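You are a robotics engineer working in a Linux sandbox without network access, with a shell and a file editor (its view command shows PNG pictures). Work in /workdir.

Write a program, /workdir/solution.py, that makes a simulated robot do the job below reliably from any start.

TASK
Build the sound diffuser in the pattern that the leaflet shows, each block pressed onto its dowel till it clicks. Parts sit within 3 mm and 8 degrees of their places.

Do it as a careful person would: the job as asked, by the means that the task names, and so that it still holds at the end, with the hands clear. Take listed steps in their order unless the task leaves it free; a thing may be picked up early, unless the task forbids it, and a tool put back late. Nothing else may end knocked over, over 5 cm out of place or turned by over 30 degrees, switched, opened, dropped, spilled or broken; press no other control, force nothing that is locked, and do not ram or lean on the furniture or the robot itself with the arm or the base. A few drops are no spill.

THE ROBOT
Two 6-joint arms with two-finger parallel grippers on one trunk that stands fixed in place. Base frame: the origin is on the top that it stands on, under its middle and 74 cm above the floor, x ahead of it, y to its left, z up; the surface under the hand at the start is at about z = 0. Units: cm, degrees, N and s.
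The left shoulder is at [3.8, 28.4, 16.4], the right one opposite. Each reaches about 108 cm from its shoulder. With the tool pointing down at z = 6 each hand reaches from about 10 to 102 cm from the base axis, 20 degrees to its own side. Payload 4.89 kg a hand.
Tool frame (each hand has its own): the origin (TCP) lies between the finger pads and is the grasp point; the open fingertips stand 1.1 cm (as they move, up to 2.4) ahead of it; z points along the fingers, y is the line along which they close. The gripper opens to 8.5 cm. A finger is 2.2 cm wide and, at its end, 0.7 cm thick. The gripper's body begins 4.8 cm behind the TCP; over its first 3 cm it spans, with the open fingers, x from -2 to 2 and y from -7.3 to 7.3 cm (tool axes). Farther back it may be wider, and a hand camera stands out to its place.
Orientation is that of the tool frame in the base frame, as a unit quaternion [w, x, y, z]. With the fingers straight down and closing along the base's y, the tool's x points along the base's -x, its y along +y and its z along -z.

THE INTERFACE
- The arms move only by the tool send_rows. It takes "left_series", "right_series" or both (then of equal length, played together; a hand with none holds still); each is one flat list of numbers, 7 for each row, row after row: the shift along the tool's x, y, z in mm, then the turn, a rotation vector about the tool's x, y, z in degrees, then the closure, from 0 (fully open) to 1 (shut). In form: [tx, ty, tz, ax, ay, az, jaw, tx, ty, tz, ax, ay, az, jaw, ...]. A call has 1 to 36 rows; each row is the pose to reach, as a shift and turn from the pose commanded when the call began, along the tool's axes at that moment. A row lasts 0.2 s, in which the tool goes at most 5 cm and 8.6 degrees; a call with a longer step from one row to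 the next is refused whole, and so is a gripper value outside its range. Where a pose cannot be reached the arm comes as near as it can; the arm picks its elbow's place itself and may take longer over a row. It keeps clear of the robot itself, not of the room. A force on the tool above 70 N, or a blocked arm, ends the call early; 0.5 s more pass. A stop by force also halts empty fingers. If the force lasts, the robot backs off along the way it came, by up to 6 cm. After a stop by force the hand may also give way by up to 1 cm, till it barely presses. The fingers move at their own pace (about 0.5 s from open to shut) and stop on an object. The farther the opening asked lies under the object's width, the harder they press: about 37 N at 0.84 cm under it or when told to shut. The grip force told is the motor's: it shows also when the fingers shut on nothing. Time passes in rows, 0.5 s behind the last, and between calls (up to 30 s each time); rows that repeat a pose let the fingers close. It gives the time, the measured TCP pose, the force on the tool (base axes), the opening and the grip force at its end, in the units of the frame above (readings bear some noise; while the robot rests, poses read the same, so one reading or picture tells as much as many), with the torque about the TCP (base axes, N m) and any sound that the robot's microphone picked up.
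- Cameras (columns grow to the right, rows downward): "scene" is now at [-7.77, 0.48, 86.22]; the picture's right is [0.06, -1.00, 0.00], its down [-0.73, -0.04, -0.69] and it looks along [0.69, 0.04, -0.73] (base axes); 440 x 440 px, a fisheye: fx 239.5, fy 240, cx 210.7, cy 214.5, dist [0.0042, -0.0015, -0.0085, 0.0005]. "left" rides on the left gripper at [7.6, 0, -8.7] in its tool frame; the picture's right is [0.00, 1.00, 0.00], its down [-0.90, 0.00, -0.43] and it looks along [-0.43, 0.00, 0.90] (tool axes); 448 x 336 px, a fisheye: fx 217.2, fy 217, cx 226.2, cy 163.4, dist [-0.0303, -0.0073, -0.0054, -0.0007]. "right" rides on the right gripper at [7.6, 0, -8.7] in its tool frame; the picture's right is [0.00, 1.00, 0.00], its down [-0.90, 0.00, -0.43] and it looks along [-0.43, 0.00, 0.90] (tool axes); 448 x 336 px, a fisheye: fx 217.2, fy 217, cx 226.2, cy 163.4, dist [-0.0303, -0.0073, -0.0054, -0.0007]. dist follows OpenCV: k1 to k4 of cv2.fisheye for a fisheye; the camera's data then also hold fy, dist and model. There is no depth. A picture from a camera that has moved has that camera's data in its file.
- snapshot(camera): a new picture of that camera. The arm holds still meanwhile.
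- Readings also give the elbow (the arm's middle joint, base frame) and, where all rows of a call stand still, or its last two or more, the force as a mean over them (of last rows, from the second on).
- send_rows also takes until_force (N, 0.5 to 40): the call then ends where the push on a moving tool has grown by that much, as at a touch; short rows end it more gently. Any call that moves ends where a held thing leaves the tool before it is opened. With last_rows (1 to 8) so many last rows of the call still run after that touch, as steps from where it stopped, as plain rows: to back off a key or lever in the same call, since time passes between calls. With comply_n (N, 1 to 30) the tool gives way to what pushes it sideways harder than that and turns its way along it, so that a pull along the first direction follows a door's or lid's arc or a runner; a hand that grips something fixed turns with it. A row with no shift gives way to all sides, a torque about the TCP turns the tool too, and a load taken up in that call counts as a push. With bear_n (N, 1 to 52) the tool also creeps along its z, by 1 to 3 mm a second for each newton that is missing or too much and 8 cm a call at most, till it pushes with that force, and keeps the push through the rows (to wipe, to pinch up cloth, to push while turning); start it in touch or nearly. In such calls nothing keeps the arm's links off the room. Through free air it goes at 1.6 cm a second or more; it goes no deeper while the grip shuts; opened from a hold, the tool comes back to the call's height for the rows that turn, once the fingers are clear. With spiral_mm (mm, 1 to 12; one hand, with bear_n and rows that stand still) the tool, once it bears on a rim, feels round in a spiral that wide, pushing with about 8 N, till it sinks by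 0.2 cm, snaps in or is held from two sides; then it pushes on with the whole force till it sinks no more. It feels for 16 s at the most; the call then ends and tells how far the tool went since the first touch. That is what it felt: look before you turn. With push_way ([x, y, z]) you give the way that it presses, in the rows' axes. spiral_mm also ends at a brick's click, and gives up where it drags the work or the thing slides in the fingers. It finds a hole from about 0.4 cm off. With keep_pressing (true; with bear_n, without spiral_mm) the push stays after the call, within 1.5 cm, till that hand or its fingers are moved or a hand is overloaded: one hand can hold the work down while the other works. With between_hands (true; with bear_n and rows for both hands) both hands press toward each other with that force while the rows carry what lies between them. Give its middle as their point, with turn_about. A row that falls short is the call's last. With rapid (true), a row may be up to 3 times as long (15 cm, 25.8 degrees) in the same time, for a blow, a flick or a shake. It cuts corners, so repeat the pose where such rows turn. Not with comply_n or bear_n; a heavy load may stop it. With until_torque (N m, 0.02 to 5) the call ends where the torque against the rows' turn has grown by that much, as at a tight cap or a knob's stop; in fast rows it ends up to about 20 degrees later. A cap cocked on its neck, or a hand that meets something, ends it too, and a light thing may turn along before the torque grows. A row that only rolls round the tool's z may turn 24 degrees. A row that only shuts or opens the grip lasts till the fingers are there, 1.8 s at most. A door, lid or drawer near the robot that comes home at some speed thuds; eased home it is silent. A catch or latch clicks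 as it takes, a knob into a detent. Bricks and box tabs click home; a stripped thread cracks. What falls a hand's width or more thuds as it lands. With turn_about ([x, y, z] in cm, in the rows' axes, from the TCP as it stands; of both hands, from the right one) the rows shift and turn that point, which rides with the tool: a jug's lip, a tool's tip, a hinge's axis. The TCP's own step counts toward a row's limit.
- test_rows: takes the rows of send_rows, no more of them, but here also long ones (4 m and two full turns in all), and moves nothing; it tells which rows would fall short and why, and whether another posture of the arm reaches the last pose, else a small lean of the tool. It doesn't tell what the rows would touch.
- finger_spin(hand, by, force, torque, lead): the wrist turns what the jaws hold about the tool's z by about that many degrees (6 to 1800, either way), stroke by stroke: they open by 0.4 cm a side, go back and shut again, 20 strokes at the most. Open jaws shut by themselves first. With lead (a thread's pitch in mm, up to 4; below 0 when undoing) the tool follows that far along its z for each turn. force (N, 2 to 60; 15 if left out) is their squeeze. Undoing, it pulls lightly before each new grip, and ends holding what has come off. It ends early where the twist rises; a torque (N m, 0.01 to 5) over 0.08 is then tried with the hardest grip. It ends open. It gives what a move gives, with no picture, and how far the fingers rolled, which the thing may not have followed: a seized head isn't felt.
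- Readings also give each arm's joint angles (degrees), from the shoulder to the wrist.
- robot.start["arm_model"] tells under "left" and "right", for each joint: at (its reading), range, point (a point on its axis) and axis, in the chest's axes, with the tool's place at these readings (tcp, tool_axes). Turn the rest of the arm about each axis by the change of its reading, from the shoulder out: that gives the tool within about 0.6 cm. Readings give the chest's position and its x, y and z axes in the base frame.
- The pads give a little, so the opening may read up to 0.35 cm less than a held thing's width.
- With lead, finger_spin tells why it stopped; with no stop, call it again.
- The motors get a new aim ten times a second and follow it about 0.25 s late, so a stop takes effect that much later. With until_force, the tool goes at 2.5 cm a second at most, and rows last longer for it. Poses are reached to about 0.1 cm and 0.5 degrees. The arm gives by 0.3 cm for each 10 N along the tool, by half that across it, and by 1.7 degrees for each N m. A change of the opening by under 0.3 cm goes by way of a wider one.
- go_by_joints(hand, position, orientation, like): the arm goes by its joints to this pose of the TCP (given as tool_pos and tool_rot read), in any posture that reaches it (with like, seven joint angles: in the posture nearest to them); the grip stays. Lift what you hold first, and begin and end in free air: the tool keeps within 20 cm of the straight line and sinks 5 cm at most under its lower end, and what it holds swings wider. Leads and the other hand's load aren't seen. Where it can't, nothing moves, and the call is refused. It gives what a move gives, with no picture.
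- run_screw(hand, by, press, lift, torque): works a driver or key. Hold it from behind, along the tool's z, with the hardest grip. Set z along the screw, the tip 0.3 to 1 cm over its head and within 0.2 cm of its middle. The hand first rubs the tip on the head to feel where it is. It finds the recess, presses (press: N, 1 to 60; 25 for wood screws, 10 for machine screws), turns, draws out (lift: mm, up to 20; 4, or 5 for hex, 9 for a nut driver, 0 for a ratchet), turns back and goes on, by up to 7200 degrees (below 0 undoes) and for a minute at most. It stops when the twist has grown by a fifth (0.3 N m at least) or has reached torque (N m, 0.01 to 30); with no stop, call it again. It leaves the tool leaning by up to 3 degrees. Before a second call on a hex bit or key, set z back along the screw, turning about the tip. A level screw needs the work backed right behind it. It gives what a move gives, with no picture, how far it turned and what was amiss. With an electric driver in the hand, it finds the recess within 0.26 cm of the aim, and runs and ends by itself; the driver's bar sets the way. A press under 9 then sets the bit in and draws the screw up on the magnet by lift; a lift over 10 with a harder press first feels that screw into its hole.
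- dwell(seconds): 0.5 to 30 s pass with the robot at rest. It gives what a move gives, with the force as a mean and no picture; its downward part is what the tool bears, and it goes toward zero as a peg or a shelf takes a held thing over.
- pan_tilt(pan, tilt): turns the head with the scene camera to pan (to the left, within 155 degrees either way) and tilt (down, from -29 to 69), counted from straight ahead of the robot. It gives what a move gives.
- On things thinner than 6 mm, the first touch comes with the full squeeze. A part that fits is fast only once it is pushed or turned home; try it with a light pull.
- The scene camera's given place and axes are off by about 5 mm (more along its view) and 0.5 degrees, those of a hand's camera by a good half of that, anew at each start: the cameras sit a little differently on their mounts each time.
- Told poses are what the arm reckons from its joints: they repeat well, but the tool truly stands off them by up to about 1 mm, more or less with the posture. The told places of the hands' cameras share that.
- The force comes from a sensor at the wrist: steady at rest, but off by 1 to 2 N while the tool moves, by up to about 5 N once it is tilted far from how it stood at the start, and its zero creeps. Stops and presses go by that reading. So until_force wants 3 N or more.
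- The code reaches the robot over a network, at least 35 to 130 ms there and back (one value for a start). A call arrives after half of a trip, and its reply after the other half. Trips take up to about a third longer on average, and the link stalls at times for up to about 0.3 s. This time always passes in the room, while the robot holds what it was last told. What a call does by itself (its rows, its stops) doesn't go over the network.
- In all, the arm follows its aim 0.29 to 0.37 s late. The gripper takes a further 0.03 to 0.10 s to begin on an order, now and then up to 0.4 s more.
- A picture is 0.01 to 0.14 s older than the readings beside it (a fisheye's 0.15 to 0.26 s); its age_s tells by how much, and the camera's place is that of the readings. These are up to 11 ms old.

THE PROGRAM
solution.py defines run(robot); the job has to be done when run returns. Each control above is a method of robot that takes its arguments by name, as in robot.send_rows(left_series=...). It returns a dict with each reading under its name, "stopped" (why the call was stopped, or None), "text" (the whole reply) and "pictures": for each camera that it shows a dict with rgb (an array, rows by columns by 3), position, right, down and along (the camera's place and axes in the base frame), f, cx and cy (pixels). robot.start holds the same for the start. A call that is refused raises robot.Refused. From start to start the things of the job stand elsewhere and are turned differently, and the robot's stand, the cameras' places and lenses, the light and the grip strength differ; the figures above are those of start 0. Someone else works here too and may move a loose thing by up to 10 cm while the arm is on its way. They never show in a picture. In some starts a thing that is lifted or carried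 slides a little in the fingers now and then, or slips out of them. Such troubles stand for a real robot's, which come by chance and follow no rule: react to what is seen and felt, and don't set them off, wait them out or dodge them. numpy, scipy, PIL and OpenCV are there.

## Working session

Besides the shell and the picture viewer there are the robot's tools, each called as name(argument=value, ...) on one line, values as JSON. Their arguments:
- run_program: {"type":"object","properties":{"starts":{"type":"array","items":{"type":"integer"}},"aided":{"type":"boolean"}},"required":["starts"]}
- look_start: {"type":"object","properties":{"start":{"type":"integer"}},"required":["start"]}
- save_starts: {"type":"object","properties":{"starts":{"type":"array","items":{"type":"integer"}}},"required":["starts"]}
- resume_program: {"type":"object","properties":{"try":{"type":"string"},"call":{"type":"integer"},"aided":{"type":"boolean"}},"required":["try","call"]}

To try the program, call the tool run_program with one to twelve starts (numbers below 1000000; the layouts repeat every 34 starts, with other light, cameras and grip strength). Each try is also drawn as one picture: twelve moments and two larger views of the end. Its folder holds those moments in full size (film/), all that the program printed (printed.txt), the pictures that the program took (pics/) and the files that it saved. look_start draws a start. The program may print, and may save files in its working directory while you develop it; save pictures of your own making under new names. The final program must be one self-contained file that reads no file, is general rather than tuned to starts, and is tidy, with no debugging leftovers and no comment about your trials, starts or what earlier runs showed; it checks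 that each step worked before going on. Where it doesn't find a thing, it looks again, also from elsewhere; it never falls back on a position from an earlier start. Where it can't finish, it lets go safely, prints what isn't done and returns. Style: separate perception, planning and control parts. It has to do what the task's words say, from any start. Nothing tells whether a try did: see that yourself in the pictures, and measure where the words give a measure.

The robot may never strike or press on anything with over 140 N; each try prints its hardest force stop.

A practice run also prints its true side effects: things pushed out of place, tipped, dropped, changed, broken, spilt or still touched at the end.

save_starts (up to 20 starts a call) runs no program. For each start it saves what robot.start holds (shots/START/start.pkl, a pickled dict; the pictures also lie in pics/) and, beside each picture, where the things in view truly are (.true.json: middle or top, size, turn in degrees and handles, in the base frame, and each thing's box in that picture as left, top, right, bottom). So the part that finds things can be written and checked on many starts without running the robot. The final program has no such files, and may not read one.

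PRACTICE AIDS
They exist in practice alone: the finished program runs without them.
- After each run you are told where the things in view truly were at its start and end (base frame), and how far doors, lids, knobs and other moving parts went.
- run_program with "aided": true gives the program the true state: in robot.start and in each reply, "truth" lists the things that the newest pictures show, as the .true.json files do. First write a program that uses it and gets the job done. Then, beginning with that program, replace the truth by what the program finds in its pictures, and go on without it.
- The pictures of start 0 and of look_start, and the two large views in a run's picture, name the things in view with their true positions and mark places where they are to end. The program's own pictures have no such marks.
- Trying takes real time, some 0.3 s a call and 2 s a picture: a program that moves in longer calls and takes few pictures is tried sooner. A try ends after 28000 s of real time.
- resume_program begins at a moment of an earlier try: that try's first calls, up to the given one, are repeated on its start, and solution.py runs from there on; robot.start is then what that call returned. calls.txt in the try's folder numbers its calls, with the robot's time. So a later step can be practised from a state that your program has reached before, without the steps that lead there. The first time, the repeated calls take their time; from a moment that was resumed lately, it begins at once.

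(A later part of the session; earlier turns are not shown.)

```bash
cd /workdir; ./tl 038_start177 700 714 "^(left|right|chest|head)" 200; echo; ./tl 038_start183 183 200 "^(left|right|chest|head)" 200; cat parts/p7_task.py
```

```text
[701 p86] send r 12 p [42.01, -1.39, 11.92] F [0.0, -0.6, 1.0] w 4.52 17 (right hand): F by a snap
[701 p86] ERR r black [-0.11 -0. 0.03] spirals 0 pitch 1
[703 p86] send r p [42.01, -1.39, 11.91] F [-0.8, -0.7, 0.4] w 5.6 pop
[703 p86] PRINT The block at (0, 1) has popped off its catch.
[707 p86] send r 18 p [42.02, -1.39, 11.94] F [-1.2, -0.5, 1.3] w 4.52 8 (right hand): F by as snap
[712 p86] PLACED (0, 1) black 11
[712 p86] pick (left, black[54.46 49.67 2.25] t90 s0.98, 7.4, tilt, 45, pitch, 45) 0.1s

[185 p38] send r 12 p [35.65, 5.14, 5.25] F [-0.1, 0.1, 1.1] w 4.48 17 (right hand): F by a snap
[185 p38] ERR r cream [-0. -0.01 -0.02] spirals 0 pitch 1
[187 p38] send r p [35.65, 5.14, 5.25] F [0.3, 0.2, 0.4] w 5.64 pop
[187 p38] PRINT The block at (1, 1) has popped off its catch.
[189 p38] send r p [35.64, 5.13, 5.27] F [-3.0, -0.2, 0.6] w 4.52 snap
[191 p38] SHORT r [35.65 5.14 4.35] [35.7, 5.11, 4.97] [44.2, 21.2, 0.0, 112.3, 134.2, 90.8, 54.5] t: 191.3
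[197 p38] PLACED (1, 1) cream 1
[197 p38] pick (right, cream[57.49 -24.21 1.5] t0 s0.89, 7.4, tilt, 0, pitch, 0) 0.5s
# ======================================================================================
# The job: looking about
# ======================================================================================
SURVEY_SPOTS = ((58, 54), (40, 54), (22, 54), (22, 31), (40, 31), (58, 31), (44, 9), (22, 9))  # on the left half
HOLE_CONTRAST = 0.2
SURE_SUPPORT = 0.65


class Scout:
    """Decides where to look, and keeps the world model in step with the pictures."""

    def __init__(self, body, planner, world):
        self.body, self.planner, self.world = body, planner, world
        self.lost_near = []  # places from where blocks went missing, still to be looked at
        self.lost_at = []  # all such places
        self.unfound = 0  # blocks that the last thorough search didn't turn up

    def held(self):
        return [Block(hand.block.colour, hand.T @ inverse(hand.grasp)) for hand in self.body.hands.values() if hand.block]

    def missing(self, colour):
        known = [block.colour for block in self.world.loose + self.held() if not block.unproven]
        return EACH - known.count(colour) - list(self.world.placed.values()).count(colour)

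    def look_at(self, point, distance, count=1, **wishes):
        """Up to `count` pictures of a point, each from elsewhere."""
        views = []
        for _ in range(count + 2):
            move = self.planner.viewpoint(np.array(point, float), distance, unlike=views, **wishes)
            if not move:
                break
            try:
                go(self.body, self.planner, move)
            except Setback:
                continue
            views.append(self.body.look(move.side))
            if len(views) == count:
                break
        return views

    def sweep(self, distance=44):
        """Pictures of the whole desk."""
        views = []
        for (side, sign), (x, y) in itertools.product(SIDES.items(), SURVEY_SPOTS):
            views += (self.look_at((x, sign * y, 0), distance, sides=[side]) or self.look_at((x, sign * y, 0), distance)
                      or self.look_at((x, sign * y, TRAVEL_HEIGHT), distance - TRAVEL_HEIGHT))
        return views

    def learn_hues(self, views):
        for lens in self.body.lenses.values():
            lens.learn_hue([view for view in views if view.lens is lens])

    def check_shoulders(self):
        """Finds the tall blocks that a shoulder could sweep away, before either arm turns."""
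        body, planner = self.body, self.planner
        views = [body.view(camera, picture) for camera, picture in body.reading.get("pictures", {}).items()]
        for side, hand in body.hands.items():
            for q in planner.unfolding(side, body.joints(side)):
                body.set_joints(side, q)
            with contextlib.suppress(Setback):
                body.travel(side, [straight(hand.T, shifted(hand.T, max(0, 38 - hand.T[2, 3]) * Z))])
        for side, arm in body.arms.items():
            for shape in ((18, 58, 40, 90, 0), (-3, 82, 52, 90, 0), PARKED[0]):
                goal = arm.forward(np.array([(planner.joints(side)[0], *shape)]))[0]
                legs = planner.route(side, goal, beside=planner.body_spheres(other(side)))
                with contextlib.suppress(Setback):
                    body.travel(side, legs or [])
                if legs and shape is not PARKED[0]:
                    views.append(body.look(side))
        body.turn_head(0, 62)
        views.append(body.look("scene"))
        self.learn_hues(views)
        for colour in ("blue", "black"):
            self.world.loose += search_blocks(views, self.world, colour, planner.fixtures(), ((3, 34), (-70, 70)))
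        planner.hold_yaw = False

    def survey(self):
        """Finds all the things of the job and reads the leaflet."""
        world = self.world
        self.check_shoulders()
        for distance in (44, 50, 46):
            views = self.sweep(distance)
            self.learn_hues(views)
            world.desk, world.sheet = search_desk(views), search_sheet(views)
            frame = search_frame(views, world)
            if world.sheet is not None and frame.support > 0.2:
                break
        else:
            raise Stuck("the frame or the leaflet isn't to be seen")
        world.frame = frame.T
        views = self.calibrate(views)
        world.boards = search_boards(views, world)
        world.loose = []
        self.add_blocks(views)
        self.read_pattern(views)

    def calibrate(self, views):
        """Learns from pictures of the frame how the hand cameras sit; gives the pictures that still show it truly."""
        world = self.world
        for _ in range(3):
            close = [view for side in SIDES for view in self.look_at(apply(world.frame, 2 * Z), 25, 3, sides=[side])]
            latest = search_frame(close[-2:] or views, world)
            moved = latest.support > 0.2 and gap(latest.T, world.frame)[0] > 1.5
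            frame = None if moved else calibrate_lenses(views + close, world)
            if frame is not None:
                world.frame = frame @ flat_pose(0, 0, 0 if hanger_lead(views + close, frame, world.loose) > 0 else 180)
                return views + close
            views = self.sweep()
            world.frame = search_frame(views, world).T
        raise Stuck("the frame isn't to be seen well")

    def read_pattern(self, views):
        """Reads the leaflet till three pictures agree."""
        world = self.world
        chart, readings = apply(world.sheet, (*CHART_AT, 1.0)), []
        for distance in (30, 24, 36, None):
            readings += filter(None, (read_chart(view, world.sheet, world.loose) for view in views))
            likeliest_reading = max(readings, key=readings.count, default=None)
            if readings.count(likeliest_reading) >= (3 if distance else 1):
                world.pattern = likeliest_reading
                return
            views = self.look_at(chart, distance, 2, way=world.sheet[:3, 2] + 0.3 * Z, spread=15) if distance else []
        raise Stuck("the leaflet's pattern can't be read")

    def add_blocks(self, views, near=None, radius=0.0):
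        """Adds the missing blocks that these pictures show, all over the desk or near a point."""
        region = {} if near is None else {"region": [(middle - radius, middle + radius) for middle in near[:2]]}
        for colour in ("orange", "blue", "black", "cream"):
            if views and self.missing(colour) > 0:
                self.world.loose += search_blocks(views, self.world, colour, self.planner.fixtures(), **region)

    def examine_doubtful(self):
        """Takes a close look at blocks that the pictures leave in doubt, and drops those that are too many."""
        world = self.world
        for block in sorted(world.loose, key=lambda block: block.support):
            if not block.examined and (block.support < SURE_SUPPORT or self.missing(block.colour) < 0):
                views = self.look_at(block.centre, 26, 2, but=block)
                block.examined, block.unproven = True, block.support < SURE_SUPPORT
                if views:
                    world.loose.remove(block)
                    region = [(middle - 10, middle + 10) for middle in block.centre[:2]]
                    for found in search_blocks(views, world, block.colour, self.planner.fixtures(), region):
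                        found.examined, found.moves = True, block.moves
                        world.loose.append(found)
        for block in sorted(world.loose, key=lambda block: block.support):
            if self.missing(block.colour) < 0 and not block.unproven:
                world.loose.remove(block)

    def doubt_all(self):
        """Has the blocks that are due, and all that may be in their way, looked at anew."""
        due = [block for block in self.world.loose if block.colour == self.world.due()]
        for block in due + self.planner.hindrances(due):
            block.examined, block.support = False, 0.0
        self.unfound = 0

    def find_blocks(self):
        """Looks for the blocks that are missing: near where they were, all over the desk, then in its hidden corners."""
        def lacking():
            self.examine_doubtful()
            return sum(self.missing(colour) for colour in COLOURS)

        views = []
        while self.lost_near:
            point = self.lost_near.pop() * (1, 1, 0) + 3 * Z
            if lacking() > self.unfound:
                views = self.look_at(point, 36, 3)
                self.confirm_frame(views)
                self.add_blocks(views, point, 24)
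        world = self.world
        if lacking() > self.unfound or not any(block.colour == world.due() for block in world.loose):
            views += self.sweep(46)
            self.confirm_frame(views)
            world.boards = search_boards(views, world)
            self.add_blocks(views)
            spots = grid(np.arange(5, 76, 3), np.arange(world.desk[0] + 2, world.desk[1] - 2, 3), [2.5])
            spots = spots[np.min([box.distance(spots) for box in world.screens() + world.leaflet_boxes()], axis=0) > 1.5]
            for _ in range(14):
                if not lacking():
                    break
                seen = sum(view.sees(spots, world.screens()) * (30 / np.linalg.norm(spots - view.eye, axis=1)) ** 2 for view in views)
                spot = spots[np.argmin(seen)]
                spots = spots[np.linalg.norm(spots - spot, axis=1) > 9]
                close = self.look_at(spot, 32)
                views += close
                self.add_blocks(close, spot, 20)
        self.unfound = lacking()

    def confirm_frame(self, views):
        """Finds the frame anew if the nearest of these pictures shows its place, but not the frame."""
        world = self.world
        for view in best_views(views, apply(world.frame, 3 * Z), [], 1):
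            if view.sees(world.frame_boxes()[0].corners()).mean() > 0.7 and track_frame(view, world, self.held()) is None:
                self.find_frame()

    def find_frame(self):
        world = self.world
        middle = world.frame[:3, 3]
        views = self.look_at(middle + 4 * Z, 40, 2)
        fit = search_frame(views, world, *[(c - 16, c + 16) for c in middle[:2]])
        if fit.support < 0.5:
            fit = search_frame(self.sweep(46), world)
        if fit.support < 0.35:
            raise Setback("the frame isn't to be seen")
        world.frame = fit.T

    def lose(self, block):
        self.world.loose.remove(block)
        self.lost_near.append(block.centre)
        self.lost_at.append(block.centre)

    def keeps_turning_up(self, block):
        """Whether a block was missed at its place, and found there again, so often that one picture can't refute it."""
        return sum(np.linalg.norm(block.centre - place) < 0.8 for place in self.lost_at) >= 2

    def review(self, view, but=None):
        """Forgets the blocks that a picture shows to be gone from their places."""
        for block in list(self.world.loose):
            screens = self.world.screens(block) + self.held()
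            if block is not but and not self.keeps_turning_up(block) and seems_gone(view, block, screens):
                self.lose(block)

    def track_block(self, block, view):
        """Refines a block's pose and ends from a close picture."""
        world = self.world
        self.review(view, block)
        screens = world.screens(block)
        supports = screens + world.boards + world.frame_boxes()
        fit = refit_block([view], block.colour, block.T, screens, supports)
        unmoved = fit_block([view], block.colour, block.T, screens, (0.4, 0.3, 0.25), 0.7)
        if unmoved.support > fit.support and gap(unmoved.T, block.T)[0] < 0.3:
            fit = unmoved
        if fit.support > 0.5 and could_rest(Block(block.colour, fit.T), world, screens):
            joint = fit_block([view] + block.views[:3], block.colour, fit.T, screens, (0.4, 0.3, 0.25), 0.7)
            agreed = joint.support > fit.support - 0.2 and gap(joint.T, fit.T)[0] < 0.5
            same_axis = fit.T[:3, 2] @ block.T[:3, 2] > 0.8
            block.T, block.views = (joint.T, [view] + block.views) if agreed else (fit.T, [view])
            block.T, block.ends_known, block.unproven = settled(block, world), block.ends_known and same_axis, False
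        elif not (shows_edges(view, block, screens) or self.keeps_turning_up(block)):
            self.lose(block)
            raise Setback(f"the {block.colour} block isn't where it was")
        if not block.ends_known and block.T[2, 2] < -0.5:
            block.turn_ends()
        for end in (1, -1):
            contrast = hole_contrast(view, block, end, screens)
            if contrast is not None:
                if (contrast > HOLE_CONTRAST) == (end == 1):
                    block.turn_ends()
                block.ends_known = True
                break

    def seek_hole(self, block):
        """Looks at an end of a lying block, to see whether that is the one with the hole."""
        block.ends_sought = True
        middle = apply(self.world.frame, 0 * Z)
        for end in sorted((1, -1), key=lambda end: -end * block.T[:3, 2] @ (unit(middle - block.centre) + 3 * Z)):
            normal = end * block.T[:3, 2]
            point = block.centre + (block.half[2] + 0.6) * normal
            if not block.ends_known and normal[2] > -0.25:
                for view in self.look_at(point, 19, way=normal + 0.85 * Z, spread=8, but=block):
                    self.track_block(block, view)

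    def track_held(self, side, view):
        """Measures how the block sits in the fingers."""
        hand, tool = self.body.hands[side], self.body.measured(side)
        fit = fit_held(view, hand.block.colour, tool @ inverse(hand.grasp))
        if fit.support > 0.35:
            hand.grasp = inverse(fit.T) @ tool


# ======================================================================================
# The job: building
# ======================================================================================
MOST_STEPS = 220


class Builder:
    def __init__(self, robot):
        self.world, self.body = World(), Body(robot)
        self.planner = Planner(self.body.arms, self.body.hands, self.world)
        self.scout = Scout(self.body, self.planner, self.world)
        self.misses = 0  # of the held block at the dowel
        self.fresh_looks = 0  # at the whole desk, since a block last clicked home

    def build(self):
        for _ in range(MOST_STEPS):
            try:
                side = self.busy_hand()
                if not self.world.pattern:
                    self.scout.survey()
                elif side:
                    self.deliver(side)
                elif self.body.pops:
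                    self.press_again()
                elif self.world.due():
                    self.fetch()
                else:
                    return
            except Setback as setback:
                print("Trying again:", setback)
        raise Stuck("too many tries")

    def busy_hand(self):
        """The hand that holds a block, if any; one that has lost its block is opened."""
        for side, hand in self.body.hands.items():
            if hand.block and self.body.holds_block(side):
                return side
            if hand.block:
                print(f"The {hand.block.colour} block has slipped out of the {side} hand.")
                self.scout.lost_near.append(apply(hand.T @ inverse(hand.grasp), 0 * Z))
                hand.block = None
                self.body.travel(side, [straight(hand.T, shifted(hand.T, max(0, 20 - hand.T[2, 3]) * Z))])
                self.body.grip(side, FULL_OPENING)
        return None

    def is_ready(self, move):
        distance, angle = gap(self.body.hands[move.side].T, move.ready)
        return distance < 3.5 and angle < 12

    def fetch(self):
        """Goes to the next block, looks at it and takes it."""
        scout, planner = self.scout, self.planner
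        scout.find_blocks()
        move = planner.next_pick()
        if not move:
            self.fresh_looks += 1
            if self.fresh_looks > 2:
                raise Stuck(f"no {self.world.due()} block can be found or reached")
            scout.doubt_all()
            planner.failures.clear()
            return
        block = move.block
        if block.turns_left() == 1 and not (block.ends_known or block.ends_sought):
            scout.seek_hole(block)
            return
        go(self.body, planner, move)
        scout.track_block(block, self.body.look(move.side))
        if not scout.lost_near:
            move = planner.next_pick()
            if move and move.block is block and self.is_ready(move):
                (self.take if move.slide is None else self.drag)(move)

    def drag(self, move):
        """Slides a block along under the shut fingertips, and has it looked at anew."""
        body, side, block = self.body, move.side, move.block
        self.planner.drags += 1
        go(body, self.planner, move)
        body.grip(side, 0)
        if not body.feel(side, [shifted(move.goal, Z)], 6) and body.feel(side, [shifted(move.goal, -1.5 * Z)], 4, 0.25):
            body.wipe(side, move.slide)
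            block.T, block.views = shifted(block.T, move.slide / 2), []
        else:
            self.planner.failures.append((side, move.goal))
        block.examined, block.support = False, 0.0
        body.relax(side)
        self.withdraw(side, backed(body.hands[side].T, 7))

    def take(self, move):
        body, planner, side, block = self.body, self.planner, move.side, move.block
        hand = body.hands[side]
        go(body, planner, move)
        body.grip(side, move.opening)
        arrived = not body.feel(side, [move.goal], 6) and gap(body.measured(side), move.goal)[0] < 0.5
        if arrived:
            body.grip(side, 0)
        if not body.holds_block(side):
            planner.failures.append((side, move.goal))
            body.grip(side, min(FULL_OPENING, max(move.opening, body.width(side) + 0.8)))
            self.withdraw(side, move.ready)
            self.scout.lose(block)
            raise Setback(f"the {block.colour} block wasn't grasped")
        lift = planner.lift(side, move.goal, block)
        self.world.loose.remove(block)
        hand.block, hand.grasp, self.misses = block, centred(inverse(block.T) @ move.goal), 0
        cell = self.cell_under(block)
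        if cell and self.holds_fast(side):
            self.leave_on(side, cell)
            return
        body.travel(side, [lift], 2.5)
        self.scout.track_held(side, body.look(side))

    def withdraw(self, side, to):
        """Draws the empty hand back, and opens it."""
        self.body.travel(side, [straight(self.body.hands[side].T, to)], 2.5)
        self.body.grip(side, FULL_OPENING)

    def cell_under(self, block):
        """The free cell of its own colour on which a block sits home, if any."""
        return next((cell for cell in self.world.free_cells(block.colour) if block.turns_left() == 0
                     and gap(self.world.frame @ seat(cell, block.colour), block.T)[0] < 0.4), None)

    def holds_fast(self, side):
        """Tries the held block with a light pull."""
        body = self.body
        body.relax(side)
        seated = body.hands[side].T
        fast = body.feel(side, [shifted(seated, 0.9 * Z)], 4.5, 0.15) and body.holds_block(side)
        if fast:
            body.follow(side, [[seated]], 0.3)
        return fast

    def deliver(self, side):
        """Takes the held block to its dowel, or else to a free spot."""
        body, planner, scout, world = self.body, self.planner, self.scout, self.world
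        hand = body.hands[side]
        move = hand.block.colour == world.due() and self.misses < 4 and planner.seating(side)
        if not move:
            self.set_down(side)
            return
        go(body, planner, move)
        view = body.look(side)
        scout.track_held(side, view)
        scout.review(view)
        frame = track_frame(view, world, scout.held())
        if frame is None:
            planner.failures.append((side, move.goal))
            scout.find_frame()
            raise Setback("the frame wasn't where it had been")
        world.frame = frame
        move = planner.seating(side)
        if move and self.is_ready(move):
            self.press_on(move)

    def press_on(self, move):
        """Lowers the held block between its neighbours, and presses it onto the dowel till it clicks."""
        body, side = self.body, move.side
        hand = body.hands[side]

        def height():
            return body.measured(side)[2, 3] - move.goal[2, 3]

        path = self.planner.descent(move)
        over = shifted(path[0], (move.ready[2, 3] - path[0][2, 3]) * Z)
        body.clicked = False
        body.travel(side, [straight(hand.T, over)], 1.5)
        if not body.feel(side, path, 6, 0.35):
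            body.feel(side, [shifted(move.goal, -0.7 * Z)], 12, 0.15)
        before = np.inf if self.misses else 2.5  # one that stands on a neighbour is first looked at again
        while not body.clicked and body.holds_block(side) and 0.5 < height() < before - 0.5:
            before = height()
            body.search_hole(side)
        if not body.clicked and body.holds_block(side) and height() < 0.5:
            body.feel(side, [shifted(hand.T, -0.9 * Z)], 18, 0.15)
        if body.holds_block(side) and (body.clicked or (height() < 0.5 and self.holds_fast(side))):
            self.leave_on(side, move.cell)
            return
        self.misses += 1
        if self.misses > 1:
            self.planner.failures.append((side, move.goal))
        body.travel(side, [straight(hand.T, shifted(hand.T, (move.ready[2, 3] - hand.T[2, 3]) * Z))], 1.0)
        if body.holds_block(side):
            raise Setback("the block didn't click home")

    def leave_on(self, side, cell):
        """Lets go of a block that has clicked home; if it pops off its catch meanwhile, it is pressed on anew."""
        body, hand = self.body, self.body.hands[side]
        self.world.placed[cell], hand.block = hand.block.colour, None
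        self.fresh_looks = self.planner.drags = 0
        for tries_left in (2, 1, 0):
            earlier = len(body.pops)
            body.relax(side)
            body.grip(side, RELEASE_OPENING)
            if len(body.pops) == earlier or not tries_left:
                break
            print(f"The block at {cell} has popped off its catch.")
            body.grip(side, 0)
            body.feel(side, [shifted(hand.T, -0.9 * Z)], 18, 0.15)
            if body.clicked:
                body.pops.pop()
        self.withdraw(side, shifted(hand.T, max(5, TRAVEL_HEIGHT + 2.5 - hand.T[2, 3]) * Z))

    def press_again(self):
        """Presses on the blocks round the place where one popped off its catch, till it clicks again."""
        body, planner = self.body, self.planner
        place, body.clicked = body.pops[0], False
        for box in sorted(self.world.placed_boxes(), key=lambda box: box.distance(place)):
            move = not body.clicked and planner.pressing(box)
            if move:
                go(body, planner, move)
                body.grip(move.side, 0)
                if not body.feel(move.side, [move.goal], 6):
                    body.feel(move.side, [shifted(move.goal, -1.5 * Z)], 14, 0.15)
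                body.relax(move.side)
                self.withdraw(move.side, move.ready)
        del body.pops[0]
        if not body.clicked:
            print("Not done: a block has popped off its catch, and wasn't heard to click home again.")

    def set_down(self, side):
        """Puts the held block down on a free spot, and lets go of it once the desk bears it."""
        body, planner, scout = self.body, self.planner, self.scout
        hand = body.hands[side]
        for looked in (False, True):
            move = planner.set_down(side)
            if not move:
                self.let_go(side)
                raise Setback("there was no way to a free spot")
            go(body, planner, move)
            if not looked:
                view = body.look(side)
                scout.track_held(side, view)
                scout.review(view)
        borne = body.feel(side, [shifted(move.goal, -1.6 * Z)], 4, 0.25)
        if not body.holds_block(side):
            return
        if not borne or body.measured(side)[2, 3] > move.goal[2, 3] + 1.5:
            planner.failures.append((side, move.goal))
            body.travel(side, [straight(hand.T, move.ready)], 1.5)
            raise Setback("the spot isn't as it looked")
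        block, hand.block = hand.block, None
        block.T, block.views, block.moves = hand.T @ inverse(hand.grasp), [], block.moves + 1
        block.T = settled(block, self.world)
        self.world.loose.append(block)
        body.relax(side)
        body.grip(side, 7.0)
        self.withdraw(side, backed(hand.T, 9))

    def let_go(self, side):
        """Lowers the held block where it is, till something bears it, and lets go of it."""
        body, hand = self.body, self.body.hands[side]
        body.feel(side, [shifted(hand.T, -hand.T[2, 3] * Z)], 4)
        self.planner.failures += [(side, hand.T)] * 2
        self.scout.lost_near.append(hand.T[:3, 3])
        hand.block = None
        body.relax(side)
        body.grip(side, RELEASE_OPENING)
        self.withdraw(side, shifted(hand.T, TRAVEL_HEIGHT * Z))

    def finish(self):
        """Lets go of what is still held, takes the hands away, and tells what isn't done."""
        for attempt in range(6):
            try:
                side = self.busy_hand()
                if side:
                    (self.set_down if attempt < 3 else self.let_go)(side)
                    continue
                for side in SIDES:
                    legs = self.planner.parking(side)
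                    if legs and not self.planner.is_parked(side):
                        self.body.travel(side, legs)
                break
            except Setback as trouble:
                print("While clearing the hands:", trouble)
        left = [cell for cell in CELLS if cell not in self.world.placed]
        print(f"Not done: the dowels at (row, column) {left} have no block." if left else "All twelve blocks have clicked home.")


def run(robot):
    builder = Builder(robot)
    try:
        builder.build()
    except (Setback, Stuck) as reason:
        print("Stopping:", reason)
    builder.finish()
```

```bash
cd /workdir; cat parts/p0_head.py parts/p1_geometry.py parts/p2_robot.py parts/p3_world.py
```

```text
"""Builds the sound diffuser: twelve blocks go onto the dowels of the frame, as the leaflet shows.

Parts: geometry, the robot's model, the world model, perception, planning, control, and the job itself.
Units are cm, degrees and N, in the base frame.
"""
import contextlib
import functools
import itertools
import re
from dataclasses import dataclass

import cv2
import numpy as np
from scipy import ndimage
from scipy.optimize import least_squares
from scipy.spatial.transform import Rotation

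# ======================================================================================
# Geometry
# ======================================================================================
X, Y, Z = np.eye(3)
DOWN = np.diag([-1.0, 1.0, -1.0])  # tool axes with the fingers straight down


def unit(v):
    v = np.asarray(v, float)
    return v / (np.linalg.norm(v, axis=-1, keepdims=True) + 1e-12)


def turn(axis, degrees):
    """Rotation matrix about an axis."""
    return Rotation.from_rotvec(unit(axis) * np.radians(degrees)).as_matrix()


def rotvec(R):
    """Rotation vector of a matrix, in degrees."""
    return Rotation.from_matrix(R).as_rotvec(degrees=True)


def wrap(degrees, period=360.0):
    return (degrees + period / 2) % period - period / 2


def heading(v):
    return float(np.degrees(np.arctan2(v[1], v[0])))


def angle_between(a, b):
    return float(np.degrees(np.arccos(np.clip(unit(a) @ unit(b), -1, 1))))


def pose(R=np.eye(3), p=(0, 0, 0)):
    """A pose is a 4 x 4 matrix."""
    T = np.eye(4)
    T[:3, :3], T[:3, 3] = R, p
    return T


def flat_pose(x, y, yaw, z=0.0):
    return pose(turn(Z, yaw), (x, y, z))


def inverse(T):
    return pose(T[:3, :3].T, -T[:3, :3].T @ T[:3, 3])


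def shifted(T, by):
    return pose(T[:3, :3], T[:3, 3] + by)


def apply(T, points):
    return np.asarray(points, float) @ T[:3, :3].T + T[:3, 3]


def gap(A, B):
    """Distance (cm) and angle (degrees) between two poses."""
    return np.linalg.norm(A[:3, 3] - B[:3, 3]), np.linalg.norm(rotvec(A[:3, :3].T @ B[:3, :3]))


def blend(A, B, s):
    """The pose a share s of the straight way from A to B."""
    step = Rotation.from_rotvec(s * rotvec(A[:3, :3].T @ B[:3, :3]), degrees=True).as_matrix()
    return pose(A[:3, :3] @ step, A[:3, 3] + s * (B[:3, 3] - A[:3, 3]))


def straight(A, B, cm=1.5, degrees=5.0):
    """Poses on the straight way from A to B, without A."""
    distance, angle = gap(A, B)
    n = max(1, int(np.ceil(max(distance / cm, angle / degrees))))
    return [blend(A, B, (i + 1) / n) for i in range(n)]


def grid(*axes):
    """All combinations of the given values, one for each row."""
    return np.stack(np.meshgrid(*axes, indexing="ij"), -1).reshape(-1, len(axes)).astype(float)


def compass(n):
    """n level unit vectors, evenly spread."""
    angles = np.arange(n) * 2 * np.pi / n
    return np.stack([np.cos(angles), np.sin(angles), 0 * angles], -1)


def turn_onto(a, b):
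    """The least rotation that takes the direction a to b."""
    return turn(np.cross(a, b) + 1e-9 * X, angle_between(a, b))


CORNERS = grid([-1, 1], [-1, 1], [-1, 1])


class Box:
    def __init__(self, T, size):
        self.T, self.half = T, np.asarray(size, float) / 2

    @staticmethod
    def between(low, high):
        return Box(pose(p=np.add(low, high) / 2), np.subtract(high, low))

    @property
    def centre(self):
        return self.T[:3, 3]

    def corners(self):
        return apply(self.T, CORNERS * self.half)

    def distance(self, points):
        """Signed distance of points from the surface."""
        d = np.abs((points - self.centre) @ self.T[:3, :3]) - self.half
        return np.linalg.norm(np.maximum(d, 0), axis=-1) + np.minimum(d.max(-1), 0)

    def hides(self, eye, points, grow=0.0):
        """Whether the box stands between the eye and each point."""
        R = self.T[:3, :3]
        origin, way = (eye - self.centre) @ R, (points - eye) @ R
        way = np.where(np.abs(way) < 1e-9, 1e-9, way)
        a, b = (-self.half - grow - origin) / way, (self.half + grow - origin) / way
        enter, leave = np.minimum(a, b).max(-1), np.maximum(a, b).min(-1)
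        return (enter < leave) & (leave > 0) & (enter < 1)


def bead(a, b, radius, spacing=None):
    """Spheres (x, y, z, r) along a segment; a and b may be stacks of points."""
    a, b = np.asarray(a, float), np.asarray(b, float)
    length = np.linalg.norm(b - a, axis=-1).max()
    s = np.linspace(0, 1, int(np.ceil(length / (spacing or radius) - 1e-6)) + 1)[:, None]
    centres = a[..., None, :] + s * (b - a)[..., None, :]
    return np.concatenate([centres, np.full(centres.shape[:-1] + (1,), radius)], -1)


def grown(spheres, by):
    return spheres + (0, 0, 0, by)


def sphere_gap(a, b):
    """Least gap between two sets of spheres, or between those of two stacks."""
    squares = ((a[..., :3] ** 2).sum(-1)[..., :, None] + (b[..., :3] ** 2).sum(-1)[..., None, :]
               - 2 * a[..., :3] @ np.swapaxes(b[..., :3], -1, -2))
    return (np.sqrt(np.abs(squares)) - a[..., :, None, 3] - b[..., None, :, 3]).min((-1, -2))


def moved_spheres(T, spheres):
    """Spheres carried by a pose, or by each of a stack of poses."""
    centres = spheres[:, :3] @ np.swapaxes(T[..., :3, :3], -1, -2) + T[..., None, :3, 3]
    radii = np.broadcast_to(spheres[:, 3:], centres.shape[:-1] + (1,))
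    return np.concatenate([centres, radii], -1)


# ======================================================================================
# The robot's shape and kinematics
# ======================================================================================
SIDES = {"left": 1.0, "right": -1.0}
CAMERA_AT = np.array([7.6, 0.0, -8.7])  # in the tool frame
FULL_OPENING = 8.5
SHOULDER_RADIUS = 8.65
BULK = (2.2, 3.4, 1.4, 1.0)  # by this much the shoulder, upper arm, forearm and wrist are stouter than they look
FOOT_BULK = 1.9


def tip_lead(opening):
    """How far the fingertips stand ahead of the TCP; the fingers swing on 5.7 cm links."""
    return 1.1 + np.sqrt(5.715 ** 2 - (3.76 - (FULL_OPENING - opening) / 2) ** 2) - 4.3


@functools.lru_cache(maxsize=None)
def gripper_spheres(opening):
    """Spheres that cover the gripper and its camera, in the tool frame: (pads), (all else)."""
    half, tip = opening / 2, tip_lead(opening)
    crank = (5.5 + 0.1 * opening, -5.7 - 0.3 * opening)
    pads, rest = [], [bead((0, 0, -13.5), (0, 0, -16), 4.0), bead((4.5, 0, -11.5), (6.5, 0, -10.7), 0.9),
                      [(8.15, 0, -9.9, 2.0)]]
    for s in (-1, 1):
        for x in (-0.7, 0, 0.7):
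            pads.append(bead((x, s * (half + 0.4), tip - 0.4), (x, s * (half + 0.55), tip - 3.6), 0.42, 0.8))
        for x in (-1, 1):
            rest.append(bead((0.6 * x, s * (half + 1.0), tip - 4.4), (0.6 * x, s * (half + 2.1), tip - 5.0), 0.85, 1.3))
            rest.append(bead((0.6 * x, s * (half + 2.1), tip - 6.2), (0.6 * x, s * crank[0], crank[1]), 0.9, 1.5))
            rest.append(bead((1.3 * x, s * (half + 0.7), tip - 4.7), (1.3 * x, s * 1.3, -7.6), 0.7, 1.5))
        rest.append([(0, s * 1.0, -6.3, 1.5), (0, s * 4.5, -8.2, 1.2)])
        rest.append(bead((s * 1.3, -2.4, -7.3), (s * 1.3, 2.4, -7.3), 1.3, 1.6))
    for radius, z in ((2.1, -9.0), (2.5, -11.0)):
        rest.append(np.column_stack([radius * compass(8) + z * Z, np.full(8, 1.5)]))
    return np.concatenate(pads), np.concatenate(rest)


MAST = np.concatenate([np.column_stack([3.1 * compass(8) + 1.5 * Z, np.full(8, 2.1)]), [(0, 0, 5.5, 4.0), (-6.5, 0, 9, 3.5)],
                       bead((0, 0, 12), (-9, 0, 78), 2.2, 3.0)])
BRACKET = Box.between((-6.5, -2.6, 9.0), (7.2, 2.6, 10.5))  # the plate that overhangs the mast's foot
BRACKET_SPHERES = np.concatenate([bead((-5, y, 9.75), (6.2, y, 9.75), 1.4) for y in (-1.5, 0, 1.5)])


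class Arm:
    """Closed-form kinematics of one arm, with the elbow up and the wrist bent down."""

    def __init__(self, side, start):
        model = start["arm_model"][side]
        point, axis = np.array(model["point"]), np.array(model["axis"])
        self.sign = SIDES[side]
        self.base = point[0] + start["chest position"]
        inward = -self.sign * unit(axis[1])
        self.shoulder_offset = (point[1] - point[0]) @ inward
        self.elbow_offset = (point[3] - point[0]) @ inward
        self.wrist_offset = (point[5] - point[0]) @ inward
        self.upper = np.linalg.norm(np.cross(point[3] - point[1], inward))
        self.fore = np.linalg.norm(point[4] - point[3])
        self.knuckle = abs((point[6] - point[5]) @ unit(axis[5]))
        self.hand = abs((np.array(model["tcp"]) - point[5]) @ unit(axis[6]))
        self.limits = np.delete(np.array(model["range"], float), 2, axis=0)
        self.foot = np.concatenate([bead(self.base - 15 * Z, self.base - 14 * Z, 7.6), bead(self.base - 10 * Z, self.base + 2 * Z, 6.0, 3)])

    def _axes(self, q):
        """Unit vectors along the links for joint angles q (n x 6, degrees)."""
        q = np.radians(q)
        yaw = -self.sign * q[:, 0]
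        out = np.stack([np.cos(yaw), np.sin(yaw), 0 * yaw], -1)
        inward = self.sign * np.cross(out, Z)

        def leaning(a):
            return np.sin(a)[:, None] * out + np.cos(a)[:, None] * Z

        pitch = q[:, 1] + q[:, 2] - q[:, 3] + np.pi / 2
        along = np.sin(q[:, 4:5]) * leaning(pitch + np.pi / 2) + np.cos(q[:, 4:5]) * inward
        return inward, leaning(q[:, 1]), leaning(q[:, 1] + q[:, 2]), leaning(pitch), along

    def forward(self, q):
        """Tool poses (n x 4 x 4) for joint angles (n x 6)."""
        inward, upper, fore, knuckle, along = self._axes(q)
        roll = np.radians(self.sign * q[:, 5:6])
        x = -np.cos(roll) * knuckle + np.sin(roll) * np.cross(along, knuckle)
        T = np.tile(np.eye(4), (len(q), 1, 1))
        T[:, :3, 0], T[:, :3, 1], T[:, :3, 2] = x, np.cross(along, x), along
        T[:, :3, 3] = (self.base + self.wrist_offset * inward + self.upper * upper + self.fore * fore
                       + self.knuckle * knuckle + self.hand * along)
        return T

    def inverse(self, T):
        """Joint angles for tool poses, and the degrees left to the nearest limit (below 0: out of reach)."""
        T = np.asarray(T).reshape(-1, 4, 4)
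        along = T[:, :3, 2]
        wrist = T[:, :3, 3] - self.hand * along - self.base
        radius = np.hypot(wrist[:, 0], wrist[:, 1])
        swing = np.arcsin(np.clip(self.wrist_offset / (radius + 1e-9), -1, 1))
        yaw = np.arctan2(wrist[:, 1], wrist[:, 0]) + self.sign * swing
        out = np.stack([np.cos(yaw), np.sin(yaw), 0 * yaw], -1)
        inward = self.sign * np.cross(out, Z)
        bend = np.arccos(np.clip((along * inward).sum(-1), -1, 1))
        pitch = np.arctan2(-along[:, 2], (along * out).sum(-1))
        knuckle = np.sin(pitch)[:, None] * out + np.cos(pitch)[:, None] * Z
        goal = wrist - self.knuckle * knuckle
        r, h = (goal * out).sum(-1), goal[:, 2]
        cosine = (r * r + h * h - self.upper ** 2 - self.fore ** 2) / (2 * self.upper * self.fore)
        elbow = np.arccos(np.clip(cosine, -1, 1))
        shoulder = np.arctan2(r, h) - np.arctan2(self.fore * np.sin(elbow), self.upper + self.fore * np.cos(elbow))
        x = T[:, :3, 0]
        roll = self.sign * np.arctan2((x * np.cross(along, knuckle)).sum(-1), -(x * knuckle).sum(-1))
        q = np.degrees(np.stack([-self.sign * yaw, shoulder, elbow, shoulder + elbow - pitch + np.pi / 2, bend, roll], -1))
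        spare = np.minimum(q - self.limits[:, 0], self.limits[:, 1] - q).min(-1)
        singular = np.stack([80 - np.degrees(swing), q[:, 2] - 12, 72 - np.abs(q[:, 4] - 90)]).min(0)
        return q, np.minimum(spare, singular)

    def links(self, q, bulk=BULK):
        """Spheres that cover the links: (shoulder), (upper arm), (forearm), (wrist)."""
        inward, upper, fore, knuckle, along = self._axes(q)
        base = np.tile(self.base, (len(q), 1))
        shoulder = base + self.shoulder_offset * inward
        top = shoulder + self.upper * upper
        elbow = base + self.elbow_offset * inward + self.upper * upper
        wrist = elbow + self.fore * fore
        cross = wrist + (self.wrist_offset - self.elbow_offset) * inward
        hub = cross + self.knuckle * knuckle
        groups = ([bead(base + 4 * inward, shoulder + 0.5 * inward, 6.2, 3)],
                  [bead(shoulder + 4 * upper, top, 5.2, 4)],
                  [bead(elbow, wrist, 3.9, 4), bead(elbow + inward, top + 1.5 * inward, 6.2, 4)],
                  [bead(wrist - 2 * inward, cross, 4.3, 3), bead(cross - 2 * knuckle, hub, 4.3, 3),
                   bead(hub - 2 * along, hub + 8 * along, 4.3, 3)])
        return [grown(np.concatenate(group, 1), by) for group, by in zip(groups, bulk)]

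    def shoulder_ball(self, yaws):
        """Where the shoulder's bulk lies for each angle of the first joint; it reaches down to the taller blocks."""
        return self.base + self.shoulder_offset * self._axes(np.pad(yaws[:, None], ((0, 0), (0, 5))))[0]

    def spheres(self, poses, opening, bulk=BULK):
        """Spheres that cover all that moves of the arm, for each of the tool's poses."""
        poses = np.reshape(poses, (-1, 4, 4))
        hand = moved_spheres(poses, np.concatenate(gripper_spheres(round(opening, 1))))
        return np.concatenate(self.links(self.inverse(poses)[0], bulk) + [hand], 1)


@dataclass
class Hand:
    T: np.ndarray  # the commanded pose
    opening: float = FULL_OPENING
    block: object = None  # what it holds
    grasp: np.ndarray = None  # the tool's pose in that block's axes
# ======================================================================================
# The things of the job
# ======================================================================================
WIDTH = 4.5
HEIGHTS = {"cream": 3.0, "orange": 5.5, "blue": 8.0, "black": 10.5}  # in the order of the leaflet's steps
COLOURS = list(HEIGHTS)
EDGE_INSET = 0.018  # a block's edges show this far inside its nominal size
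EACH = 3  # blocks of each colour
CELLS = [(row, column) for row in range(3) for column in range(4)]  # row 0 lies at the hanger
PITCH, PLATE_TOP, RIM_TOP = 4.7, 2.0, 2.3
DOWEL_RADIUS, DOWEL_EDGE, DOWEL_TOP = 0.39, 2.95, 3.2  # a chamfer lies between its edge and its top
FRAME_SIZE = (21.2, 16.5, RIM_TOP)
HANGER = Box(pose(p=(0, 9.8, 1.0)), (4.8, 3.1, 2.0))  # in the frame's own axes
BOARD_SIZE = (31.0, 28.0, 1.1)
SHEET_SIZE, SHEET_SLOPE = (42.0, 31.2), 58.0
CHART_AT, CHART_PITCH = (13.0, 5.9), 2.5  # the view from above, on the sheet
DESK_WIDTH = 121.0


def block_size(colour):
    return WIDTH, WIDTH, HEIGHTS[colour]


def cell_offset(cell):
    """Place of a cell from the middle of the grid, in pitches."""
    return np.array([cell[1] - 1.5, 1.0 - cell[0]])


def seat(cell, colour):
    """Pose of a block that sits home on its dowel, in the frame's own axes."""
    return pose(p=(*PITCH * cell_offset(cell), PLATE_TOP + HEIGHTS[colour] / 2))


class Block(Box):
    """A loose block. Once `ends_known`, its hole lies at its own -z end."""

    def __init__(self, colour, T, support=1.0, views=()):
        super().__init__(T, block_size(colour))
        self.colour, self.support, self.views = colour, support, list(views)
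        self.ends_known = self.ends_sought = self.examined = False
        self.unproven = False  # doubtful, and out of reach of a closer look: kept clear of, but not counted
        self.moves = 0  # how often the robot has set it down

    def turn_ends(self):
        self.T = self.T @ pose(turn(X, 180))

    def turns_left(self):
        """Quarter turns that bring the hole down: 0 standing, 1 lying, 2 on its head."""
        return int(np.round(angle_between(self.T[:3, 2], Z) / 90))


class World:
    def __init__(self):
        self.frame = None  # pose of the middle of the dowel grid; +y points to the hanger
        self.sheet = None  # pose of the middle of the leaflet's lower edge; z is the sheet's normal
        self.desk = None  # y of the desk's right and left edges
        self.boards, self.loose = [], []
        self.pattern, self.placed = {}, {}  # cell: colour

    def due(self):
        """The colour of the leaflet's step that is next; None when all are done."""
        return next((colour for colour in COLOURS if list(self.placed.values()).count(colour) < EACH), None)

    def free_cells(self, colour):
        return [cell for cell in CELLS if self.pattern[cell] == colour and cell not in self.placed]

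    def on_desk(self, points, inset):
        right, left = self.desk or (-99, 99)
        return (points[..., 1] > right + inset) & (points[..., 1] < left + 2 - inset)

    def board_edge(self, points):
        """Level distance from the nearest board's edge; below 0 over a board."""
        far = np.full(np.shape(points)[:-1], 99.0)
        return np.min([far] + [Box(board.T, (*BOARD_SIZE[:2], 99)).distance(points) for board in self.boards], axis=0)

    def placed_boxes(self, frame=None):
        frame = self.frame if frame is None else frame
        return [Box(frame @ seat(cell, colour), block_size(colour)) for cell, colour in self.placed.items()]

    def frame_boxes(self):
        """The plate, its hanger and the free dowels."""
        if self.frame is None:
            return []
        dowels = [Box(self.frame @ pose(p=(*PITCH * cell_offset(cell), DOWEL_TOP / 2)), (2 * DOWEL_RADIUS, 2 * DOWEL_RADIUS, DOWEL_TOP))
                  for cell in CELLS if cell not in self.placed]
        return [Box(self.frame @ pose(p=(0, 0, RIM_TOP / 2)), FRAME_SIZE), Box(self.frame @ HANGER.T, 2 * HANGER.half), *dowels]

    def leaflet_boxes(self):
        """The leaning sheet, and the stand behind it."""
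        if self.sheet is None:
            return []
        width, length = SHEET_SIZE
        upright = self.sheet @ pose(turn(X, -SHEET_SLOPE))
        return [Box(self.sheet @ pose(p=(0, length / 2, -0.5)), (width, length, 1.0)),
                Box(upright @ pose(p=(0, 12.5, 4)), (width, 15, 8)), Box(upright @ pose(p=(0, 16.5, 9)), (width, 8, 18))]

    def keep_out(self):
        """The neighbouring benches with what stands on them, and wherever the leaflet may be till it is found."""
        right, left = self.desk or (-50, 46)
        zones = [((-20, -150, 0), (100, right, 12.5)), ((-20, -150, 0), (100, right - 5, 31)), ((2, -150, 0), (23, right - 1, 29.5)),
                 ((-20, left + 4, 0), (100, 150, 7)), ((-20, left + 8, 0), (100, 150, 28))]
        if self.sheet is None:
            zones.append(((44, -45, 0), (100, 45, 27)))
        return [Box.between(*zone) for zone in zones]

    def standing_boxes(self):
        """All but the loose blocks."""
        return self.frame_boxes() + self.placed_boxes() + self.leaflet_boxes() + self.boards + self.keep_out() + [BRACKET]

    def screens(self, but=None):
        """What may hide something from a camera."""
        return [block for block in self.loose if block is not but] + self.placed_boxes() + self.leaflet_boxes()[:1] + [BRACKET]
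```

```bash
cd /workdir; cat parts/p6_control.py
```

```text
# ======================================================================================
# Control
# ======================================================================================
class Setback(Exception):
    """A step didn't work out; the job looks again and plans anew."""


class Stuck(Exception):
    """The job can't go on."""


def paced(start, leg, stride):
    """One pose for each row along a leg: at most `stride` cm or its like in degrees, and eased at both ends."""
    path = [start, *leg]
    lengths = np.cumsum([0] + [max(d, a / 1.65, 1e-6) for d, a in map(gap, path, path[1:])])
    if lengths[-1] < 1e-3:
        return []
    pace = np.ones(int(np.ceil(lengths[-1] / stride)) + 1)
    pace[[0, -1]] = 0.5
    marks = np.cumsum(pace) / pace.sum() * lengths[-1]
    after = np.minimum(np.searchsorted(lengths, marks), len(path) - 1)
    return [blend(path[i - 1], path[i], (mark - lengths[i - 1]) / (lengths[i] - lengths[i - 1])) for mark, i in zip(marks, after)]


class Body:
    """Moves the arms and takes the pictures."""

    def __init__(self, robot):
        self.robot, self.reading = robot, robot.start
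        self.arms = {side: Arm(side, robot.start) for side in SIDES}
        self.hands = {side: Hand(self.measured(side)) for side in SIDES}
        self.lenses = {camera: Lens() for camera in (*SIDES, "scene")}
        self.jaws = dict.fromkeys(SIDES, 0.0)
        self.clicked = False  # whether the last that was heard of a catch is that it took
        self.pops = []  # where the hand was when a catch was heard to let go

    def measured(self, side):
        w, x, y, z = self.reading[side + "_tool_rot"]
        return pose(Rotation.from_quat([x, y, z, w]).as_matrix(), self.reading[side + "_tool_pos"])

    def joints(self, side):
        """The angles of the six joints that move."""
        return np.delete(self.reading[side + "_joint angles"], 2)

    def width(self, side):
        return self.reading[side + "_grip_width"]

    def holds_block(self, side):
        return self.jaws[side] == 1 and abs(self.width(side) - WIDTH) < 0.4

    def send(self, side, poses, **options):
        """One call of rows; tells whether it ran to its end."""
        hand = self.hands[side]
        rows = []
        for T in poses:
            step = inverse(hand.T) @ T
            rows += [*(10 * step[:3, 3]), *rotvec(step[:3, :3]), self.jaws[side]]
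        try:
            self.reading = self.robot.send_rows(**{side + "_series": [float(value) for value in rows]}, **options)
        except self.robot.Refused as refusal:
            raise Setback(f"a move was refused: {refusal}")
        self.listen(side)
        stopped = self.reading["stopped"]
        hand.T = self.measured(side) if stopped or "bear_n" in options else poses[-1]
        return not stopped

    def listen(self, side):
        for sound in re.findall("snap|pop", str(self.reading.get("heard"))):
            self.clicked = sound == "snap"
            if not self.clicked:
                self.pops.append(self.measured(side)[:3, 3])

    def follow(self, side, legs, stride=4.6, **options):
        """Runs along legs of poses; tells whether the hand got to their end."""
        poses = [self.hands[side].T]
        for leg in legs:
            poses += paced(poses[-1], leg, stride)
        poses = poses[1:] + poses[-1:]
        while poses:
            count = 1
            while count < min(36, len(poses)) and gap(self.hands[side].T, poses[count])[1] < 100:
                count += 1
            if not self.send(side, poses[:count], **options):
                return False
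            poses = poses[count:]
        return True

    def travel(self, side, legs, stride=4.6):
        """Runs along legs through free air."""
        arrived = self.follow(side, legs, stride)
        hand = self.hands[side]
        distance, angle = gap(self.measured(side), hand.T)
        if distance > 0.15 or angle > 0.8:
            hand.T = self.measured(side)
        if not arrived or distance > 1.5 or angle > 5:
            raise Setback(f"the {side} hand didn't arrive: {self.reading['stopped']}")

    def set_joints(self, side, q):
        """Goes by the joints to these angles."""
        T = self.arms[side].forward(np.array([q]))[0]
        try:
            self.reading = self.robot.go_by_joints(hand=side, position=T[:3, 3].tolist(), like=np.insert(q, 2, 0).tolist(),
                                                   orientation=np.roll(Rotation.from_matrix(T[:3, :3]).as_quat(), 1).tolist())
        except self.robot.Refused as refusal:
            raise Setback(f"a move was refused: {refusal}")
        self.hands[side].T = self.measured(side)
        if np.abs(self.joints(side) - q).max() > 20:
            raise Setback(f"the {side} arm didn't take its posture")

    def feel(self, side, poses, force, stride=0.5):
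        """Runs slowly along poses; tells whether the hand met that force on the way."""
        return not self.follow(side, [poses], stride, until_force=force)

    def bear_down(self, side, poses, force, **options):
        down = [float(value) for value in -Z @ self.hands[side].T[:3, :3]]
        self.send(side, poses, bear_n=force, push_way=down, **options)

    def search_hole(self, side):
        """Feels round for the dowel with the held block, and presses it on."""
        self.bear_down(side, [self.hands[side].T] * 5, 12, spiral_mm=4)

    def wipe(self, side, slide):
        """Slides the hand on the level, with a light push down."""
        T = self.hands[side].T
        self.bear_down(side, [T] * 4 + paced(T, [shifted(T, slide)], 0.55), 6)

    def relax(self, side):
        """Takes the push off the hand, which stays where it is."""
        self.send(side, [self.measured(side)] * 2)

    def grip(self, side, opening):
        self.jaws[side] = 1 - opening / FULL_OPENING
        self.send(side, [self.hands[side].T])
        self.hands[side].opening = WIDTH if self.holds_block(side) else max(opening, self.width(side))

    def turn_head(self, pan, tilt_down):
        self.reading = self.robot.pan_tilt(pan=pan, tilt=tilt_down)

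    def view(self, camera, picture):
        spheres = [MAST, BRACKET_SPHERES]
        for side, arm in self.arms.items():
            spheres += [arm.foot, arm.spheres(self.measured(side), self.width(side), bulk=(1, 0, 0, 0))[0]]
        return View(picture, self.lenses[camera], np.concatenate(spheres))

    def look(self, camera):
        return self.view(camera, self.robot.snapshot(camera=camera)["pictures"][camera])


def make_way(body, planner, move):
    """Parks the other arm where it leaves room for all of a move; tells whether it does so then."""
    idle, needed = other(move.side), planner.swept(move)
    in_the_way = sphere_gap(planner.body_spheres(idle), needed) < ARM_GAP
    if in_the_way or not planner.is_parked(idle):
        legs = planner.parking(idle, needed)
        if legs:
            body.travel(idle, legs)
    return sphere_gap(planner.body_spheres(idle), needed) >= ARM_GAP


def untangle(body, planner, side):
    """Parks an arm that the other one may have boxed in, and then that one."""
    legs = planner.parking(side, alone=True)
    if legs and make_way(body, planner, Move(side, legs)):
        body.travel(side, legs)
    body.travel(other(side), planner.parking(other(side)) or [])


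def go(body, planner, move):
    """Runs the route of a move, once the other arm has made way."""
    is_free = make_way(body, planner, move)
    try:
        if not is_free:
            untangle(body, planner, other(move.side))
            raise Setback(f"the {other(move.side)} arm can't make way")
        body.travel(move.side, move.legs)
    except Setback:
        planner.failures.append((move.side, move.ready if move.goal is None else move.goal))
        raise
```

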